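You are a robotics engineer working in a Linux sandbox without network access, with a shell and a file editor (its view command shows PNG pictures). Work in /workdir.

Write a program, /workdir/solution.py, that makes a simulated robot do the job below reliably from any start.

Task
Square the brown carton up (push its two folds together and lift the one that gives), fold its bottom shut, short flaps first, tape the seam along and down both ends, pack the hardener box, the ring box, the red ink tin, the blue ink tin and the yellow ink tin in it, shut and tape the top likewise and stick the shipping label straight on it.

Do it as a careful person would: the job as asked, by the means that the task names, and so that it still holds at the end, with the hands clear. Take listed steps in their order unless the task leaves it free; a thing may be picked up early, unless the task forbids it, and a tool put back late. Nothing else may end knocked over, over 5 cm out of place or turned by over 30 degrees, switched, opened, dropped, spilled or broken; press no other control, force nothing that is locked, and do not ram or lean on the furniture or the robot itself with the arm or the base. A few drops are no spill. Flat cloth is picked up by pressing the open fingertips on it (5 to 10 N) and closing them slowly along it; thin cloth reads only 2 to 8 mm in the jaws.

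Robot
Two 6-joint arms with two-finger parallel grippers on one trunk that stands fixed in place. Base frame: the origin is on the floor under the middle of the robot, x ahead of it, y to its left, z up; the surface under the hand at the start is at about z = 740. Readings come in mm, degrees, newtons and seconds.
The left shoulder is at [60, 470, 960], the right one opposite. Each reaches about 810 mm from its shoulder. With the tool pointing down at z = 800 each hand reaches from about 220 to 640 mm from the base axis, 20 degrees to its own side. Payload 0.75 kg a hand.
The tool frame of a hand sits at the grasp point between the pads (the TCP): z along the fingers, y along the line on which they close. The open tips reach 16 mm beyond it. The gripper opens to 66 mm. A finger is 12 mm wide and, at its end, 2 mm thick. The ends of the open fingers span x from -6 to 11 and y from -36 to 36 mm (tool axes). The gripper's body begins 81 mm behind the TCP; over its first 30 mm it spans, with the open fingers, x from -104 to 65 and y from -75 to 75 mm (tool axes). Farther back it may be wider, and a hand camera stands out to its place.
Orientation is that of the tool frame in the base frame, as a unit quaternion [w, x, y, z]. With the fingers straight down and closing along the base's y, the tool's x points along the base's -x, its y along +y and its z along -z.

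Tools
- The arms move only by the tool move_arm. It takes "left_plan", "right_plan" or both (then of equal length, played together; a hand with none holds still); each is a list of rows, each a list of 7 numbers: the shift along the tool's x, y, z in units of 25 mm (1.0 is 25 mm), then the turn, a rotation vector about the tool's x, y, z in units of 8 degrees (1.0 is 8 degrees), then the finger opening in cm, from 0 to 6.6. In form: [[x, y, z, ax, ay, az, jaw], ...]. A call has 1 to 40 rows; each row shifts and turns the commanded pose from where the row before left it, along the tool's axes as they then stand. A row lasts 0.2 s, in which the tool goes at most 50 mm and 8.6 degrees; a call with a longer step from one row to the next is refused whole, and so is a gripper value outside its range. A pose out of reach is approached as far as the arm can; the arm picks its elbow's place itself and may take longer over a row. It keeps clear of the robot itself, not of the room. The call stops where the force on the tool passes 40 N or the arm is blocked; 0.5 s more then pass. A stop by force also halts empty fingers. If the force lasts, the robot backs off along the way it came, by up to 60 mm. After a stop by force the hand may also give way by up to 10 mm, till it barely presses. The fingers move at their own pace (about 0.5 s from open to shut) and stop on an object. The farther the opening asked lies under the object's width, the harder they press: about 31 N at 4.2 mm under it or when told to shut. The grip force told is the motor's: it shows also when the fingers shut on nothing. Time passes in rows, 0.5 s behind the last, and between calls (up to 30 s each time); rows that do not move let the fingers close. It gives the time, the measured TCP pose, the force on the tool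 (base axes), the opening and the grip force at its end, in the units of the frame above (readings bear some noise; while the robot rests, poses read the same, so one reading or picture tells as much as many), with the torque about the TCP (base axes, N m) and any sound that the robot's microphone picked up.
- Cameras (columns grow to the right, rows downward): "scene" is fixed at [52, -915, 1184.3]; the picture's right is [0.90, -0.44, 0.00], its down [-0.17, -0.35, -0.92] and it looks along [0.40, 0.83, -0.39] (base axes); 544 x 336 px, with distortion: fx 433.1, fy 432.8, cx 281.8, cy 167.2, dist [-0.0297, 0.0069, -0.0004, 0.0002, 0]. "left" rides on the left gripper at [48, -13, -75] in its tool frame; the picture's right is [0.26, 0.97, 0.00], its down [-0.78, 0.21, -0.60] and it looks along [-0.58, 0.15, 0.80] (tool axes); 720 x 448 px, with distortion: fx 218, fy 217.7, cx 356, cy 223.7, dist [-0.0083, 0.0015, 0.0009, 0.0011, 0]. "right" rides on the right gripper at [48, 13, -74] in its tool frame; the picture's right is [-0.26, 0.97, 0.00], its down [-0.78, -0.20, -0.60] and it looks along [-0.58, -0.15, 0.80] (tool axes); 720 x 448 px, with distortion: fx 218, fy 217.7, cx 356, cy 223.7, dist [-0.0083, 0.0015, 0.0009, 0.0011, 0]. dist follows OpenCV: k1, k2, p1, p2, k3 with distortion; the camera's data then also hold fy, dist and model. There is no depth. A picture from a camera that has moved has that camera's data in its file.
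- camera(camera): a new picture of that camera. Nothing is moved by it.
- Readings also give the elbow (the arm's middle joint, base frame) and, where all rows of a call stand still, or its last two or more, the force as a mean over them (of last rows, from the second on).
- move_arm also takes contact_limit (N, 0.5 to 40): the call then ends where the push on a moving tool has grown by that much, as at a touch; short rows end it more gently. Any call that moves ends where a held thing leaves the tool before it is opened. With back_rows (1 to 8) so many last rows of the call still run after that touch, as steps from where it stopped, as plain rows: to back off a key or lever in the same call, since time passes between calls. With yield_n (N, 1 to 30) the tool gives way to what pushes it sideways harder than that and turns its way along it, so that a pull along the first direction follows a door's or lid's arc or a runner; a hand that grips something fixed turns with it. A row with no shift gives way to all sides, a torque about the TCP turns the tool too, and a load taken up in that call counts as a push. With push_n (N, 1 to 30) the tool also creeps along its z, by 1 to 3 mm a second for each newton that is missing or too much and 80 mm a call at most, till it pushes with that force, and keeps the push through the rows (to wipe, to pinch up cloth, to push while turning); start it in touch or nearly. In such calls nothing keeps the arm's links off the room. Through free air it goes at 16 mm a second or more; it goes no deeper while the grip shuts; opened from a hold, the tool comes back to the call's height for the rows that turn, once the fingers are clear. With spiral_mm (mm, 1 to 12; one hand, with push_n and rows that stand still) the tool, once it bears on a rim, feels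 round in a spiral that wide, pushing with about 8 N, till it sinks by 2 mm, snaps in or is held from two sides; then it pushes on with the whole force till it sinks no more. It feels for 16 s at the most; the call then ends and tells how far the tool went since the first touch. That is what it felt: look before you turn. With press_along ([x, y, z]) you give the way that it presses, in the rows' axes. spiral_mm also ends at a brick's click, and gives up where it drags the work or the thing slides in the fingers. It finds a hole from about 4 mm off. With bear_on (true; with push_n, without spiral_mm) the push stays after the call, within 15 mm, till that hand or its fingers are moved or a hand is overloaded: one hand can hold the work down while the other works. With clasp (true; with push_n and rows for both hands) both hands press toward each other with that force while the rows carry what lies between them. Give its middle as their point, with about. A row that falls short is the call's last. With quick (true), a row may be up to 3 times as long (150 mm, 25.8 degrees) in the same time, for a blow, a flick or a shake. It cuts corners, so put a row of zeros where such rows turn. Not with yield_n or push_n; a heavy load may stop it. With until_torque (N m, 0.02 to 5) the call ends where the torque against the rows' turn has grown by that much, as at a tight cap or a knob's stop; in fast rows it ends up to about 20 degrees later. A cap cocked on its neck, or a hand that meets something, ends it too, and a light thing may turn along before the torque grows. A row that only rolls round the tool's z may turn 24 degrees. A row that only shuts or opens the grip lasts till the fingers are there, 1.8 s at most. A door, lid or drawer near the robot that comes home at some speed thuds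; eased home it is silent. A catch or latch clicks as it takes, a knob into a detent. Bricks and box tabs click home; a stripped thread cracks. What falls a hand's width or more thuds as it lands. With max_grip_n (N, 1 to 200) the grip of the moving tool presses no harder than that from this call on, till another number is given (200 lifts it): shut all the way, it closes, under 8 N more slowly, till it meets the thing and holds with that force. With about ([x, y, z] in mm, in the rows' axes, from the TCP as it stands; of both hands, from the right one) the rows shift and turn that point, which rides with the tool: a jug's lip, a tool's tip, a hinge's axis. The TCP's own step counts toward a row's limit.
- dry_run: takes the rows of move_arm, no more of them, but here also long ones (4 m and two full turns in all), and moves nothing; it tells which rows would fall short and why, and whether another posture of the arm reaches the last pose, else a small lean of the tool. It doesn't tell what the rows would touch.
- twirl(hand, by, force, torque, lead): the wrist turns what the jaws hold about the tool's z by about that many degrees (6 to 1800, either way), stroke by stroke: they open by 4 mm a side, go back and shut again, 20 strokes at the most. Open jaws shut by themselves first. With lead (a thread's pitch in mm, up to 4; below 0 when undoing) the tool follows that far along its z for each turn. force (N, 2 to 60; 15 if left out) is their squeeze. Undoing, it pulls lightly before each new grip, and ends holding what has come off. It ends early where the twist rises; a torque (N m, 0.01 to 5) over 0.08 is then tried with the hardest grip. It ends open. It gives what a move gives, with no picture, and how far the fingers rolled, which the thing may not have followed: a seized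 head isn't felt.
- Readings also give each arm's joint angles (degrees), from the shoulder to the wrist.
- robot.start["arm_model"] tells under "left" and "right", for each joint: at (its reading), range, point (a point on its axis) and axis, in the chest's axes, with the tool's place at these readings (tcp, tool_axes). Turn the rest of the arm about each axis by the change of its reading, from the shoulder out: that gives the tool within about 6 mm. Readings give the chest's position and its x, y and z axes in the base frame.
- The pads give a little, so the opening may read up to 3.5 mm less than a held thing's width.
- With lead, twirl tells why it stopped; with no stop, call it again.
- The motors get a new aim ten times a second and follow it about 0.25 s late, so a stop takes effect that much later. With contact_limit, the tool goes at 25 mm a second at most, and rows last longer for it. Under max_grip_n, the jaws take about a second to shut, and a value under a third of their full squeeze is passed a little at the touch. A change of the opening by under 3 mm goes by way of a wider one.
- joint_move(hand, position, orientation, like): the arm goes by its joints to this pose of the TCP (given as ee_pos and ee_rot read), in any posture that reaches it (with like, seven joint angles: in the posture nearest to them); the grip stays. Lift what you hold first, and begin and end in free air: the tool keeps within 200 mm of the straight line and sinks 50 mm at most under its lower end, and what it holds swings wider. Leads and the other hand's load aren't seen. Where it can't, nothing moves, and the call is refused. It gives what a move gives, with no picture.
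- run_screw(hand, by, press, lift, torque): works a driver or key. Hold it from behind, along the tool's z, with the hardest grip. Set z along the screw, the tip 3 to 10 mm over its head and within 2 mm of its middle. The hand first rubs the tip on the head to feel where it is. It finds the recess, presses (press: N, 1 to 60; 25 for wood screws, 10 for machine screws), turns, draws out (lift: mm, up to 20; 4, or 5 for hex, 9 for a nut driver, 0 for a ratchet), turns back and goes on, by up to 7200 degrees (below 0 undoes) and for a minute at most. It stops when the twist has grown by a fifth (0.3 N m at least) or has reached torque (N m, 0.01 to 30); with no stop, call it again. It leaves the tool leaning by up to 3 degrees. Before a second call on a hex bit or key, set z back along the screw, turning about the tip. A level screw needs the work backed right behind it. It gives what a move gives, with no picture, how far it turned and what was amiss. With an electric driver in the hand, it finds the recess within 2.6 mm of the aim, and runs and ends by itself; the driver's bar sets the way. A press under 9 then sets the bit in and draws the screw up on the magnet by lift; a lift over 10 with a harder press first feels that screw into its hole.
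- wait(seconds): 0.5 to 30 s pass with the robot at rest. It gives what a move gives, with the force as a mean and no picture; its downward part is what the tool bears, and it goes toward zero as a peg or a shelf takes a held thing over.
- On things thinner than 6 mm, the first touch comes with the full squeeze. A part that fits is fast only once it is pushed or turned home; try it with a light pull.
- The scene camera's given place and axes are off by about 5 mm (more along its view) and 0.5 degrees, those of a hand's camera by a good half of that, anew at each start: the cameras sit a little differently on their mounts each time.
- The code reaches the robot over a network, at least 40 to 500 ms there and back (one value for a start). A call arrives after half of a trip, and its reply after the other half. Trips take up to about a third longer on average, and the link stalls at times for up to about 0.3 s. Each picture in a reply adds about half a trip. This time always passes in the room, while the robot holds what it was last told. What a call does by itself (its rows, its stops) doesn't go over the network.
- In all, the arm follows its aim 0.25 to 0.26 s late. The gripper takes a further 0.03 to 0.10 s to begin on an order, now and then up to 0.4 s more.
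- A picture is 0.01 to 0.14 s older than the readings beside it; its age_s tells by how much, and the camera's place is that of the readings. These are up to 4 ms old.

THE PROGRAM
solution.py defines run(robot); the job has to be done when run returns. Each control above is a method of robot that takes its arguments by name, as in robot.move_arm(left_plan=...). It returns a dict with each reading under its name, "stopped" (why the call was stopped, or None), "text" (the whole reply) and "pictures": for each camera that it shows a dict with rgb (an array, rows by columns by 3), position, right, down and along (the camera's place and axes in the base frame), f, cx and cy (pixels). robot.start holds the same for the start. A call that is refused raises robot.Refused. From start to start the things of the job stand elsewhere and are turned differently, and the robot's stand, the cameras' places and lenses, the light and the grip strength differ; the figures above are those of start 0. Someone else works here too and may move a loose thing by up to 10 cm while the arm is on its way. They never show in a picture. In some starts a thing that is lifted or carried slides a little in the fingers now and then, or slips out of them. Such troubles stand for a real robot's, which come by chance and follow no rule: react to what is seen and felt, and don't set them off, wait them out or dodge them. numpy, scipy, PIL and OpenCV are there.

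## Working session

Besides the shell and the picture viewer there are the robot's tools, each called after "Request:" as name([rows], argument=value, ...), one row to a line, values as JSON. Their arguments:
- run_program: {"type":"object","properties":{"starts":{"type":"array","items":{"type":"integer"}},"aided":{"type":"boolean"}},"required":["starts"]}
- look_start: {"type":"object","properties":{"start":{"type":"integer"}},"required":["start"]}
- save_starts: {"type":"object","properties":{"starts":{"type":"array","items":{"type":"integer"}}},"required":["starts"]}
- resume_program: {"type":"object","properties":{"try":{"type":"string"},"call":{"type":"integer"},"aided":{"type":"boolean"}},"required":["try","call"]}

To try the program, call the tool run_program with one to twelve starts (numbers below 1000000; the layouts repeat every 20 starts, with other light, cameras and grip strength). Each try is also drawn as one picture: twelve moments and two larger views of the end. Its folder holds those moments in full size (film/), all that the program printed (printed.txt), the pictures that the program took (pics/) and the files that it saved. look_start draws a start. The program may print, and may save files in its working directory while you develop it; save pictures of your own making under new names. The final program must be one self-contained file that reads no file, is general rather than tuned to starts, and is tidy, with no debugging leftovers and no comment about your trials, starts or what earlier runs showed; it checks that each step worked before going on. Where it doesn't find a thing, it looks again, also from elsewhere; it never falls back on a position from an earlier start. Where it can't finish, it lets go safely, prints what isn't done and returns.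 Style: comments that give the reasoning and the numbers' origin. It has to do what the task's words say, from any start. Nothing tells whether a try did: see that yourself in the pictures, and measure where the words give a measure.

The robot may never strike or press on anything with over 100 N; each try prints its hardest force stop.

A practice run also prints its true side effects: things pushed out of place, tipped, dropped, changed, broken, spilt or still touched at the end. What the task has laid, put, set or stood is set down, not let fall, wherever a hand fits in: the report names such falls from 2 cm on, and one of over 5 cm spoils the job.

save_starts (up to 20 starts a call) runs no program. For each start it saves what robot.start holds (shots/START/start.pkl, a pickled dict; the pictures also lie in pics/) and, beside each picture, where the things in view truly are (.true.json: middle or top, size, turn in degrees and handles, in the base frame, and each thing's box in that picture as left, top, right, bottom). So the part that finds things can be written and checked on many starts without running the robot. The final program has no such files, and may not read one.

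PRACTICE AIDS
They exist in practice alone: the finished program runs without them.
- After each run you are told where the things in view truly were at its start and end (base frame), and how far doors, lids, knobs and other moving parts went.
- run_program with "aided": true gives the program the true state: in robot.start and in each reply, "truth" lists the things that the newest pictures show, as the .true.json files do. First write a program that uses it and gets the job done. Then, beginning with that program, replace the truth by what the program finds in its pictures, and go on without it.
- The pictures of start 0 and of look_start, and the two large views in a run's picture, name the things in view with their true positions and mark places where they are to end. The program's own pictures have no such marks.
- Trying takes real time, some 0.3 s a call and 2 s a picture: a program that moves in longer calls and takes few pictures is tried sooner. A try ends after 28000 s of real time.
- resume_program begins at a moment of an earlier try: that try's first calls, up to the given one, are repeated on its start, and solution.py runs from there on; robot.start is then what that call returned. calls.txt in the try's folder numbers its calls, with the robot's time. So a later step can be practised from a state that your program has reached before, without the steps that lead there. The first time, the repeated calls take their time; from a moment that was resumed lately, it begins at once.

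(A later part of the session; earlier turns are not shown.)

```bash
cd /workdir; cat > tools/d.sh <<'E'
#!/bin/bash
# d.sh run [from-pattern] : compact dev log
for d in /workdir/runs/$1*; do echo "== $d"; awk -v p="${2:-.}" '$0~p{f=1} f' $d/dev.txt | grep -v '\. look\|\. work\|\. take \|\. put the' | sed 's/  */ /g; s/\[ /[/g; s/\. / /g; s/\.\]/]/g; s/ \]/]/g' | cut -c1-${3:-175}; done
E
chmod +x tools/d.sh; tools/d.sh 047 'CHECKPOINT clear'
```

```text
== /workdir/runs/047_start10
[77 150s] CHECKPOINT clear wall=204
[77 150s]  square the carton up 3.78 [328.3 -167.6 -89.8]
[81 157s]  carton 0.82 [-0 2.5 0]
[91 172s] rise: L err[-1.8 0.4 -0.2] F[-2 21 4] w65 R err[-2.4 5.8 0.4] F[2 -15 -2] w66 | C[326 -237 753] y-89.5 W 7/7 B 0 -0 0? 0? T 0 -0 0? 0?
[94 182s] rise: L err[-1 0.1 0.9] F[-0 4 7] w65 R err[3 -8.2 -0.7] F[-2 -4 0] w66 | C[323 -168 826] y-90.6 W 85/85 B 0 -0 0? 0? T 0 -0 0? 0
[99 196s] over: L err[-2 0.1 -0] F[2 -2 -1] w65 R err[6 -5 -0.5] F[-2 -3 0] w66 | C[324 -172 782] y-94.2 W 28/28 B 0 -0? 0? 0 T 1 -0? 0 0
[104 204s]  carton 0.22 [322 -166 -95 77]
[104 204s]  carton 0.92 [327 -100 -94 28]
[104 204s] squared: L err[-3 0.4 -2] F[0 -1 -2] w65 R err[-3.3 -7.3 -3.5] F[4 -0 1] w66 | C[324 -172 782] y-94.2 W 28/28 B 0 0 1 0 T 1 -0 0? 0
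[115 225s] rise: L err[-4 -4.4 0.4] F[5 -2 -2] w64 R err[1.6 1.6 2.4] F[-1 -2 -2] w66 | C[324 -163 792] y-93.9 W 47/28? B 0 0? 1 0 T 2 -0? -0 0
[117 231s] rise: L err[-3.8 -2.8 0.7] F[0 0 4] w65 R err[2 -3.6 -0.9] F[-5 -5 3] w66 | C[326 -137 804] y-94.1 W 89/28? B 0 0 1 0 T 4 -0 -0 0
[120 240s] stopped: stopped in row 18 (right hand): the force on the tool passed its limit at 45 N (the readings are from after the stop); the commanded pose is now the measur
[122 244s] over: L err[-0.2 0.1 -0.2] F[2 -1 -0] w65 R err[1.3 -0.4 0.6] F[-7 -7 4] w66 | C[326 -67 810] y-98.3 W 135/135 B 0? 0 1 0 T 4? -0? 0 -13
[127 252s]  carton 0.74 [317 -113 -100 93]
[127 252s] squared: L err[-2.9 2.9 -3.3] F[1 -0 -2] w65 R err[1.2 -5.6 -1.9] F[4 0 2] w66 | C[317 -108 824] y-99.1 W 93/93 B 0 0 1? 0 T 8 0 0? -1
[128 255s] CHECKPOINT square wall=326
[128 255s]  tape the carton 24.74 [360 -90 -28]
[128 255s]  stand the carton on end 3.02
[129 262s] right hand out of reach, approached as far as the arm can: row 11 (row 11: the arm can't take that pose from this posture; short by 15.0 mm and 1.0 degrees)
[129 262s] n(DEV['bench'])
 ~~~~^^^^^^^^^^^^^^
 File "solution.py", line 1955, in main
 place=taping_place(bench); stand_on_end(bench,place); checkpoint('stood')
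 ~~~~~~~~~~~~^^^^^^^^^^^^^
 File "solution.py", line 1650, in stand_on_end
 turn_over(bench, *best(plans, "stand the carton on end", -3))
 ~~~~~~~~~^^^^^^^^^^^^^^^^^^^^^^^^^^^^^^^^^^^^^^^^^^^^^^^^^^^^
 File "solution.py", line 1625, in turn_over
 travel(rig, bench.blocks(), **start)
 ~~~~~~^^^^^^^^^^^^^^^^^^^^^^^^^^^^^^
 File "solution.py", line 708, in travel
 raise Trouble(f"an arm was stopped on its way ({stopped})")
<run_path>.Trouble: an arm was stopped on its way (out of reach)

== /workdir/runs/047_start14
[61 96s] CHECKPOINT clear wall=136
[61 96s]  square the carton up 16.83
[61 96s]  slide the carton along 11.41 P[-87 -5 21]z[0.44, 0.32, -0.84]y-144 [54 43 75 0 29 0]
[61 96s]  slide the carton along 24.50 P[201 -1 28]z[-0.03, 0.08, -1.0]y-68 [22 19 110 0 46 -0]
[65 102s]  carton 0.78 [-0.4 -1 0]
[74 113s]  carton 0.73 [-1.1 -4.5 0]
[82 123s] rise: L err[-0.4 -1.1 0.7] F[-3 18 4] w65 R err[-2.8 3.5 -2] F[4 -18 -2] w66 | C[414 -156 752] y-78.3 W 6/6 B 0 0 0? 0 T 0 -0 0? 0?
[84 132s] rise: L err[0.3 0.9 1.2] F[-2 6 9] w65 R err[2.5 -4.5 -1.2] F[-4 -4 2] w66 | C[399 -86 826] y-78.7 W 86/86 B 0 0 0? 0 T 0 -0 0? 0
[89 144s] over: L err[-2.3 -0.3 3] F[2 -1 -2] w65 R err[3.7 -3.7 -2.1] F[-3 -3 0] w66 | C[380 -58 778] y-82.2 W 26/26 B 0? 0 0? 0 T 0? 0 1 0
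[94 152s]  carton 0.07 [396 -89 -81 83]
[94 152s]  carton 0.84 [371 16 -83 26]
[94 152s] squared: L err[-1.9 0.1 0.7] F[1 0 -2] w65 R err[-0.3 -6 0.4] F[4 -0 1] w66 | C[380 -58 778] y-82.2 W 26/26 B 0 0? 1 0 T 0 0? 1? 0
[105 170s] rise: L err[-7.4 -8 0.9] F[4 -3 -1] w65 R err[-3.4 8.7 1.1] F[-0 -0 -2] w66 | C[381 -59 778] y-83.8 W 25/25 B 0 0? 1? 0 T 0 0 1? 0
[106 175s] stopped: stopped in row 21 (left hand): the force on the tool passed its limit at 40 N (the readings are from after the stop); the commanded pose is now the measure
[107 175s] rise: L err[0 0 0] F[-1 1 6] w65 R err[0 0 0] F[1 2 0] w66 | C[381 -59 778] y-83.8 W 25/25 B 0 0? 1 0 T 0 0 1? 0
[112 187s] over: L err[-4.1 0.1 -1.1] F[2 -1 -2] w65 R err[5.8 -2.9 -3.3] F[-4 -7 -0] w66 | C[381 -59 778] y-83.8 W 25/25? B 0 0? 1 0 T 0 0? 1 0
[117 195s]  carton 0.18 [370 14 -84 87]
[117 195s]  carton 0.85 [372 15 -84 25]
[117 195s] squared: L err[-3.6 1.6 -0.5] F[0 0 -4] w65 R err[0 -5 -0.5] F[4 2 2] w66 | C[381 -59 778] y-83.8 W 25/25 B 0 0 1? 0 T 0? 0 1? 0
[128 214s] rise: L err[-3.4 -2.7 1.9] F[1 1 -1] w65 R err[-0.1 3.7 1.4] F[-0 -3 -1] w66 | C[378 -37 803] y-83.5 W 47/47 B 0 0 1? 0? T 0 0 1? 0
[129 219s] stopped: stopped in row 21 (left hand): the force on the tool passed its limit at 42 N (the readings are from after the stop); the commanded pose is now the measure
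[130 219s] rise: L err[0 0 0] F[2 0 5] w65 R err[0 0 0] F[3 2 4] w66 | C[376 10 836] y-84.5 W 93/93 B 0 0 1? 0? T 0 0 1? 0
[135 231s] over: L err[-4.6 -1 1.2] F[1 -1 -1] w65 R err[2.5 -3.5 -7.5] F[-3 -5 0] w66 | C[376 20 788] y-84.8 W 33/33 B 0 0 1? 0 T 0? 0 1? 0
[140 239s]  carton 0.07 [376 11 -81 89]
[140 239s]  carton 0.78 [370 88 -85 33]
[140 239s] squared: L err[-3.5 3.7 -0.9] F[-0 -0 -2] w65 R err[1.3 -5.7 -3.4] F[5 2 1] w66 | C[376 20 788] y-84.8 W 33/33 B 0 0 1? 0 T 0? 0 1? 0
[142 246s] stopped: stopped in row 5 (left hand): the force on the tool passed its limit at 40 N (the readings are from after the stop); the commanded pose is now the measured
[143 248s] stopped: stopped in row 7 (left hand): the force on the tool passed its limit at 48 N (the readings are from after the stop); the commanded pose is now the measured
[145 252s] stopped: stopped in row 11 (left hand): the force on the tool passed its limit at 41 N (the readings are from after the stop); the commanded pose is now the measure
[146 252s] rise: L err[0 0 0] F[-0 0 5] w65 R err[0 0 0] F[-2 0 -0] w66 | C[382 -3 784] y-86.4 W 30/30 B 0? 0 1? 0 T 0 0 1? 0
[147 254s] stopped: stopped in row 9 (left hand): the force on the tool passed its limit at 40 N (the readings are from after the stop); the commanded pose is now the measured
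[148 254s] rise: L err[0 0 0] F[1 0 4] w65 R err[0 0 0] F[2 2 1] w66 | C[382 -5 784] y-86.1 W 30/30 B 0? 0 1? 0 T 0 0 1? 0
[150 257s] e')
 ~~~~~~~~~^^^^^^^
 File "solution.py", line 1554, in square_up
 raise_walls(rig, frame, angle, min(3 * failures, 6))
 ~~~~~~~~~~~^^^^^^^^^^^^^^^^^^^^^^^^^^^^^^^^^^^^^^^^^
 File "solution.py", line 1534, in raise_walls
 rig.move(right=[Press(at_right_fold(flat, over), -3 * Z) for over in (105, 120, OVERBENT + 1)], step=8)
 ~~~~~~~~^^^^^^^^^^^^^^^^^^^^^^^^^^^^^^^^^^^^^^^^^^^^^^^^^^^^^^^^^^^^^^^^^^^^^^^^^^^^^^^^^^^^^^^^^^^^^^^
 File "solution.py", line 358, in move
 raise Trouble(f"the {arm.side} arm does not reach {forward(arm.side, worst).p.round()} ({worst.round()})")
<run_path>.Trouble: the right arm does not reach [356 50 864] ([60 69 11 1 100 -31])
```

```bash
cd /workdir; ls src exp tools; wc -l src/*
```

```text
exp:
e1.py
e10.py
e11.py
e12.py
e13.py
e14.py
e15.py
e16.py
e17.py
e18.py
e19.py
e2.py
e20.py
e21.py
e22.py
e23.py
e24.py
e25.py
e26.py
e27.py
e28.py
e29.py
e3.py
e4.py
e5.py
e6.py
e7.py
e8.py
e9.py
p1.py
p2.py
p3.py
p4.py
s1.py

src:
a_geom.py
b_robot.py
c_view.py
d_room.py
dev.py
e_carton.py
f_fit.py
g_things.py
h_survey.py
i_items.py
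j_square.py
k_turn.py
l_flaps.py
m_tape.py

tools:
d.sh
lib.py
mock.py
mock_extra.py
mockall.sh
mont.py
  173 src/a_geom.py
  247 src/b_robot.py
  121 src/c_view.py
  197 src/d_room.py
   98 src/dev.py
   73 src/e_carton.py
  179 src/f_fit.py
  101 src/g_things.py
  207 src/h_survey.py
  140 src/i_items.py
  125 src/j_square.py
   89 src/k_turn.py
  107 src/l_flaps.py
   92 src/m_tape.py
 1949 total
```

```bash
cd /workdir; cat src/a_geom.py src/b_robot.py
```

```text
import copy
from itertools import product

import cv2
import numpy as np
from scipy.optimize import least_squares
from scipy.spatial.transform import Rotation

# ----------------------------------------------------------------------------------------------
# Geometry. Lengths are in mm, angles in degrees, in the robot's base frame unless said otherwise.
# ----------------------------------------------------------------------------------------------

X, Y, Z = np.eye(3)
TABLE = 740.0


def vec(*numbers):
    return np.array(numbers, float)


def unit(v):
    v = np.asarray(v, float)
    return v / np.linalg.norm(v)


def rot(axis, degrees):
    return Rotation.from_rotvec(unit(axis) * np.radians(degrees)).as_matrix()


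def rotvec(R):
    return np.degrees(Rotation.from_matrix(R).as_rotvec())


def from_rotvec(degrees):
    return Rotation.from_rotvec(np.radians(degrees)).as_matrix()


def cos(degrees):
    return np.cos(np.radians(degrees))


def sin(degrees):
    return np.sin(np.radians(degrees))


def atan2(y, x):
    return np.degrees(np.arctan2(y, x))


def rot_x(a):
    c, s = cos(a), sin(a)
    return np.array([[1, 0, 0], [0, c, -s], [0, s, c]])


def rot_y(a):
    c, s = cos(a), sin(a)
    return np.array([[c, 0, s], [0, 1, 0], [-s, 0, c]])


def rot_z(a):
    c, s = cos(a), sin(a)
    return np.array([[c, -s, 0], [s, c, 0], [0, 0, 1]])


def wrap(degrees, period=360.0):
    return (degrees + period / 2) % period - period / 2


def heading(degrees):
    return vec(cos(degrees), sin(degrees), 0)


def axes(z, x):
    """The orientation whose z is `z` and whose x lies as near to `x` as it can."""
    z = unit(z)
    x = unit(np.asarray(x, float) - z * np.dot(x, z))
    return np.column_stack([x, np.cross(z, x), z])


class Pose:
    """A rigid frame: position p and rotation matrix R."""

    def __init__(self, p=(0, 0, 0), R=np.eye(3)):
        self.p = np.array(p, float)
        self.R = np.array(R, float)

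    def __matmul__(self, other):
        if isinstance(other, Pose):
            return Pose(self.p + self.R @ other.p, self.R @ other.R)
        return np.asarray(other, float) @ self.R.T + self.p

    def inv(self):
        return Pose(-self.R.T @ self.p, self.R.T)

    def moved(self, shift):
        return Pose(self.p + shift, self.R)

    def ahead(self, mm):
        """Shifted along its own z: for a tool, along the fingers."""
        return Pose(self.p + mm * self.R[:, 2], self.R)

    def turned(self, R, about=None):
        about = self.p if about is None else about
        return Pose(about + R @ (self.p - about), R @ self.R)

    def toward(self, other, part):
        return Pose(self.p + part * (other.p - self.p),
                    self.R @ from_rotvec(part * rotvec(self.R.T @ other.R)))

    @property
    def yaw(self):
        return atan2(self.R[1, 0], self.R[0, 0])


# Link lengths and joint ranges, as robot.start["arm_model"] gives them (its third joint is rigid).
UPPER_ARM = vec(59.55, 0, 300)
FOREARM = 300.0
HAND = 199.8
JOINT_MIN = vec(-175, -104, 2, -175, -105, -175)
JOINT_MAX = vec(175, 70, 178, 175, 126, 175)
SHOULDER = {"left": vec(60, 470, 960), "right": vec(60, -470, 960)}
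MIRROR = {"left": -1.0, "right": 1.0}


def chain(side, q):
    """Tool pose, and a point on each joint's axis with that axis, at joint angles q."""
    s = MIRROR[side]
    R0 = rot_z(s * q[0])
    R1 = R0 @ rot_y(q[1])
    R2 = R1 @ rot_y(q[2])
    R3 = R2 @ rot_z(s * q[3])
    R5 = R3 @ rot_y(q[4]) @ rot_z(s * q[5])
    elbow = SHOULDER[side] + R1 @ UPPER_ARM
    wrist = elbow + FOREARM * R2[:, 2]
    points = np.array([SHOULDER[side], SHOULDER[side], elbow, wrist, wrist, wrist])
    joint_axes = np.array([s * Z, R0[:, 1], R0[:, 1], s * R2[:, 2], R3[:, 1], s * R5[:, 2]])
    return Pose(wrist + HAND * R5[:, 2], R5), points, joint_axes


def forward(side, q):
    return chain(side, q)[0]


def jacobian(side, q):
    """Rows: the TCP's velocity (m) and spin per radian of each joint."""
    tool, points, joint_axes = chain(side, q)
    return np.vstack([np.cross(joint_axes, (tool.p - points) / 1000).T, joint_axes.T])


def inverse(side, pose, near=None):
    """Joint angles for a tool pose, elbow up. Of the two wrist postures it gives the one nearest
    to `near`, or the one with the wrist bent forward. Out of reach, the arm is stretched."""
    s = MIRROR[side]
    w = pose.p - HAND * pose.R[:, 2] - SHOULDER[side]
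    bearing = atan2(w[1], w[0])
    upper, offset = np.linalg.norm(UPPER_ARM), atan2(UPPER_ARM[0], UPPER_ARM[2])
    bend = np.degrees(np.arccos(np.clip(
        (w @ w - upper ** 2 - FOREARM ** 2) / (2 * upper * FOREARM), -1, 1)))
    lean = atan2(np.hypot(w[0], w[1]), w[2]) - atan2(FOREARM * sin(bend), upper + FOREARM * cos(bend))
    arm = [s * bearing, lean - offset, bend + offset]
    M = (rot_z(bearing) @ rot_y(lean + bend)).T @ pose.R
    roll, pitch = atan2(M[1, 2], M[0, 2]), atan2(np.hypot(M[0, 2], M[1, 2]), M[2, 2])
    spin = atan2(M[2, 1], -M[2, 0])
    postures = [vec(*arm, s * roll, pitch, s * spin),
                vec(*arm, wrap(s * roll + 180), -pitch, wrap(s * spin + 180))]
    if near is None:
        return postures[0]
    return min(postures, key=lambda q: np.abs(wrap(q - near)).sum())


def joint_margin(q):
    """Degrees to the nearest joint limit; the elbow's is where the arm is stretched (11.2)."""
    return min((q - JOINT_MIN).min(), (JOINT_MAX - q).min(), q[2] - 12.0)


# ----------------------------------------------------------------------------------------------
# The arms
# ----------------------------------------------------------------------------------------------

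SIDES = ("left", "right")
OPEN = 66.0
TIP = 16.0                      # the fingertips lie this far beyond the TCP
HEEL, TOE = vec(-3.5, 0, TIP), vec(8, 0, TIP)       # their two corners

# A joint stops short of its command by its friction (degrees, from command minus reading in slow
# free moves); the two lifting joints also hang a little below it.
FRICTION = vec(0.22, 0.6, 0.52, 0.15, 0.12, 0.35)
DROOP = vec(0, -0.2, -0.1, 0, 0, 0)
# Degrees that a joint gives per N m (command minus reading against the force, pushing on things).
COMPLIANCE = vec(0.75, 0.28, 0.25, 0.55, 0.33, 3.0)


class Trouble(Exception):
    """A step could not be done."""


def gravity_torques(side, q):
    """N m about each joint from the weight of three links of about 0.8 kg."""
    tool, points, joint_axes = chain(side, q)
    shoulder, elbow, wrist = points[1:4]
    middles = [(1, shoulder + 0.72 * (elbow - shoulder)), (2, elbow + 0.62 * (wrist - elbow)),
               (5, wrist + 0.5 * (tool.p - wrist))]
    torques = np.zeros(6)
    for last, middle in middles:
        about = (np.cross((middle - points) / 1000, -8.0 * Z) * joint_axes).sum(1)
        torques[:last + 1] += about[:last + 1]
    return torques


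def camera_pose(picture):
    return Pose(picture["position"], axes(picture["along"], picture["right"]))


class Arm:
    """One arm. `pose` and `goal` are where the tool truly is and is meant to be; `aim` is the
    pose that the robot has been commanded, which leads the goal by the friction and by `bias`."""

    def __init__(self, side, reply):
        self.side = side
        self.offsets = np.zeros(6)          # true joint angle minus reading
        self.sag = np.zeros(6)              # the same, per N m of the arm's weight
        self.base = Pose()                  # how the whole arm is off its given place
        self.bias = np.zeros(6)
        self.lead = np.zeros(6)
        self.touch_point = TIP * Z          # where the tool touches the work (tool frame)
        self.load, self.load_point = 0.0, np.zeros(3)
        self.held = None                    # balls round what the hand holds (tool frame)
        self.jaw = OPEN
        self.read(reply)
        self.restart()
        self.eye = self.aim.inv() @ camera_pose(reply["pictures"][side])

    def read(self, reply):
        """The tool's pose reads steadier than the joint angles, so these only pick the posture."""
        s = self.side
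        tool = Pose(reply[s + "_ee_pos"], Rotation.from_quat(np.roll(reply[s + "_ee_rot"], -1)).as_matrix())
        angles = np.delete(np.array(reply[s + "_joint angles"], float), 2)
        off = forward(s, angles)
        twist = np.r_[np.degrees(tool.p - off.p) / 1000, rotvec(tool.R @ off.R.T)]
        self.q = angles + np.linalg.pinv(jacobian(s, angles), 0.01) @ twist
        self.force = np.array(reply.get(s + "_mean force", reply[s + "_wrist_force"]), float)
        self.width = reply[s + "_width"]

    def restart(self):
        """After a stop the robot takes the measured pose as its command."""
        self.goal_q = self.q.copy()
        self.push = np.zeros(3)
        self.aim = forward(self.side, self.q)

    def error(self, q):
        return self.offsets + self.sag * gravity_torques(self.side, q)

    def true(self, q):
        return self.base @ forward(self.side, q + self.error(q))

    @property
    def pose(self):
        return self.true(self.q)

    @property
    def goal(self):
        return self.true(self.goal_q)

    def joints_for(self, pose, near=None):
        q = inverse(self.side, self.base.inv() @ pose, near)
        return q - self.error(q)

    def give(self, q, force, at):
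        """How far the joints give when the tool's point `at` pushes with a force."""
        lever = forward(self.side, q).R @ at / 1000
        return COMPLIANCE * (jacobian(self.side, q).T @ np.r_[force, np.cross(lever, force)])

    def shortfall(self):
        """What the touch point lacks of its goal (mm), and the push that would make up for it."""
        lack = self.goal @ self.touch_point - self.pose @ self.touch_point
        here = forward(self.side, self.q) @ self.touch_point
        yields = np.column_stack([forward(self.side, self.q + self.give(self.q, force, self.touch_point))
                                  @ self.touch_point - here for force in (X, Y, Z)])
        # The added 1 mm/N keeps the push small along a stretched arm, which hardly yields.
        return lack, np.linalg.solve(yields + np.eye(3), lack)

    def row_to(self, q, push):
        """The row that takes the command on to joint angles q, pushing with a force."""
        self.lead = np.clip(self.lead + 4 * (q - self.goal_q), -FRICTION, FRICTION)
        self.goal_q, self.push = q, push
        ahead = (self.lead + DROOP + self.bias + self.give(q, push, self.touch_point)
                 + self.give(q, self.load * Z, self.load_point))
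        step = self.aim.inv() @ forward(self.side, q + ahead)
        step = Pose().toward(step, 1 / max(1, np.linalg.norm(step.p) / 49, np.linalg.norm(rotvec(step.R)) / 8.5))
        self.aim = self.aim @ step
        return [*map(float, step.p / 25), *map(float, rotvec(step.R) / 8), self.jaw / 10]


class Press(Pose):
    """A goal at which the tool also pushes with a force (N, base axes)."""

    def __init__(self, pose, force):
        super().__init__(pose.p, pose.R)
        self.force = np.array(force, float)


class Swing:
    """A goal that is reached by turning the joints evenly, not along a straight line."""

    def __init__(self, pose, near=None):
        self.pose, self.near = pose, near


class Rig:
    def __init__(self, robot):
        self.robot = robot
        self.arms = {side: Arm(side, robot.start) for side in SIDES}
        self.left, self.right = self.arms["left"], self.arms["right"]
        self.mounts = {camera: Pose() for camera in (*SIDES, "scene")}      # true pose in the told one
        self.white = {camera: np.full(3, 200.0) for camera in self.mounts}  # the table's colour
        self.heard = ""

    def leg(self, arm, q, goal, count):
        """Joint angles of `count` rows from q to a goal."""
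        parts = np.arange(1, count + 1) / count
        if isinstance(goal, Swing):
            goal = arm.joints_for(goal.pose, goal.near)
        if not isinstance(goal, Pose):
            return [q + part * (goal - q) for part in parts]
        start, track = arm.true(q), []
        for part in parts:
            q = arm.joints_for(start.toward(goal, part), q)
            track.append(q)
        return track

    def move(self, left=None, right=None, step=36.0, turn=6.5, **options):
        """Take one or both hands through their goals together, by at most `step` mm and `turn`
        degrees a row (the rest up to the robot's 50 mm and 8.6 degrees is for the friction lead).
        Gives the reason if the robot stopped on the way."""
        ways = {self.arms[s]: w if isinstance(w, list) else [w]
                for s, w in zip(SIDES, (left, right)) if w is not None}
        tracks = {arm: [(arm.goal_q, arm.push)] for arm in ways}
        for k in range(max(map(len, ways.values()))):
            goals = {arm: way[min(k, len(way) - 1)] for arm, way in ways.items()}
            pushes = {arm: getattr(goal, "force", np.zeros(3)) for arm, goal in goals.items()}
            count = int(1 + max(np.linalg.norm(pushes[arm] - tracks[arm][-1][1]) for arm in ways) // 5)
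            while True:
                legs = {arm: self.leg(arm, tracks[arm][-1][0], goals[arm], count) for arm in ways}
                excess = 0.0
                for arm, leg in legs.items():
                    poses = [forward(arm.side, q) for q in [tracks[arm][-1][0]] + leg]
                    for a, b in zip(poses, poses[1:]):
                        excess = max(excess, np.linalg.norm(b.p - a.p) / step,
                                     np.linalg.norm(rotvec(a.R.T @ b.R)) / turn)
                if excess <= 1.02:
                    break
                count = max(count + 1, int(count * excess))
            for arm, leg in legs.items():
                tracks[arm] += zip(leg, np.linspace(tracks[arm][-1][1], pushes[arm], count + 1)[1:])
        for arm, track in tracks.items():
            worst = min((q for q, _ in track[1:]), key=joint_margin)
            if joint_margin(worst) < 0.5:
                raise Trouble(f"the {arm.side} arm does not reach {forward(arm.side, worst).p.round()} ({worst.round()})")
        for first in range(1, len(next(iter(tracks.values()))), 40):
            stopped = self.send({arm: track[first:first + 40] for arm, track in tracks.items()}, options)
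            if stopped:
                return stopped
        return None

    def work(self, limit=8.0, within=5.0, step=10.0, **ways):
        """Like move, against work that resists: the arms yield by up to 7 mm a newton, so after
        each goal they push harder, by `limit` N at most, toward what they lack of it."""
        extra = {side: np.zeros(3) for side in ways}
        for goals in zip(*ways.values()):
            for _ in range(3):
                self.move(step=step, **{side: Press(goal, getattr(goal, "force", 0) + extra[side])
                                        for side, goal in zip(ways, goals)})
                worst = 0.0
                for side in ways:
                    lack, push = self.arms[side].shortfall()
                    worst = max(worst, np.linalg.norm(lack))
                    extra[side] += 0.9 * push
                    extra[side] /= max(1, np.linalg.norm(extra[side]) / limit)
                note("work", (worst, *extra.values()))
                if worst < within:
                    break
        return worst

    def send(self, tracks, options):
        plans = {arm.side + "_plan": [arm.row_to(*row) for row in track] for arm, track in tracks.items()}
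        reply = self.robot.move_arm(**plans, **options)
        for arm in self.arms.values():
            arm.read(reply)
        self.heard += str(reply.get("heard", ""))
        stopped = reply["stopped"] or ("out of reach" if "out of reach" in reply["text"] else None)
        if stopped:
            for arm in self.arms.values():
                arm.restart()
        return stopped

    def stay(self, arm, rows=1, **options):
        return self.send({arm: [(arm.goal_q, arm.push)] * rows}, options)

    def settle(self, *arms, within=2.0, tries=2):
        """In free air: make up for what the joints still lack of their goal."""
        for _ in range(tries):
            off = [arm for arm in arms if np.linalg.norm(arm.pose.p - arm.goal.p) > within
                   or np.abs(arm.q - arm.goal_q).max() > 0.4 * within]
            if not off:
                return
            tracks = {}
            for arm in off:
                lack = arm.goal_q - arm.q
                arm.bias += 0.6 * np.clip(lack, -4, 4)
                tracks[arm] = [(arm.q + lack / 2, arm.push), (arm.goal_q, arm.push)]
                arm.goal_q = arm.q
            self.send(tracks, {})

    def grip(self, arm, opening, **options):
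        arm.jaw = opening
        self.stay(arm, **options)
        return arm.width

    def look(self, camera):
        return View(self, camera, self.robot.camera(camera=camera)["pictures"][camera])
```

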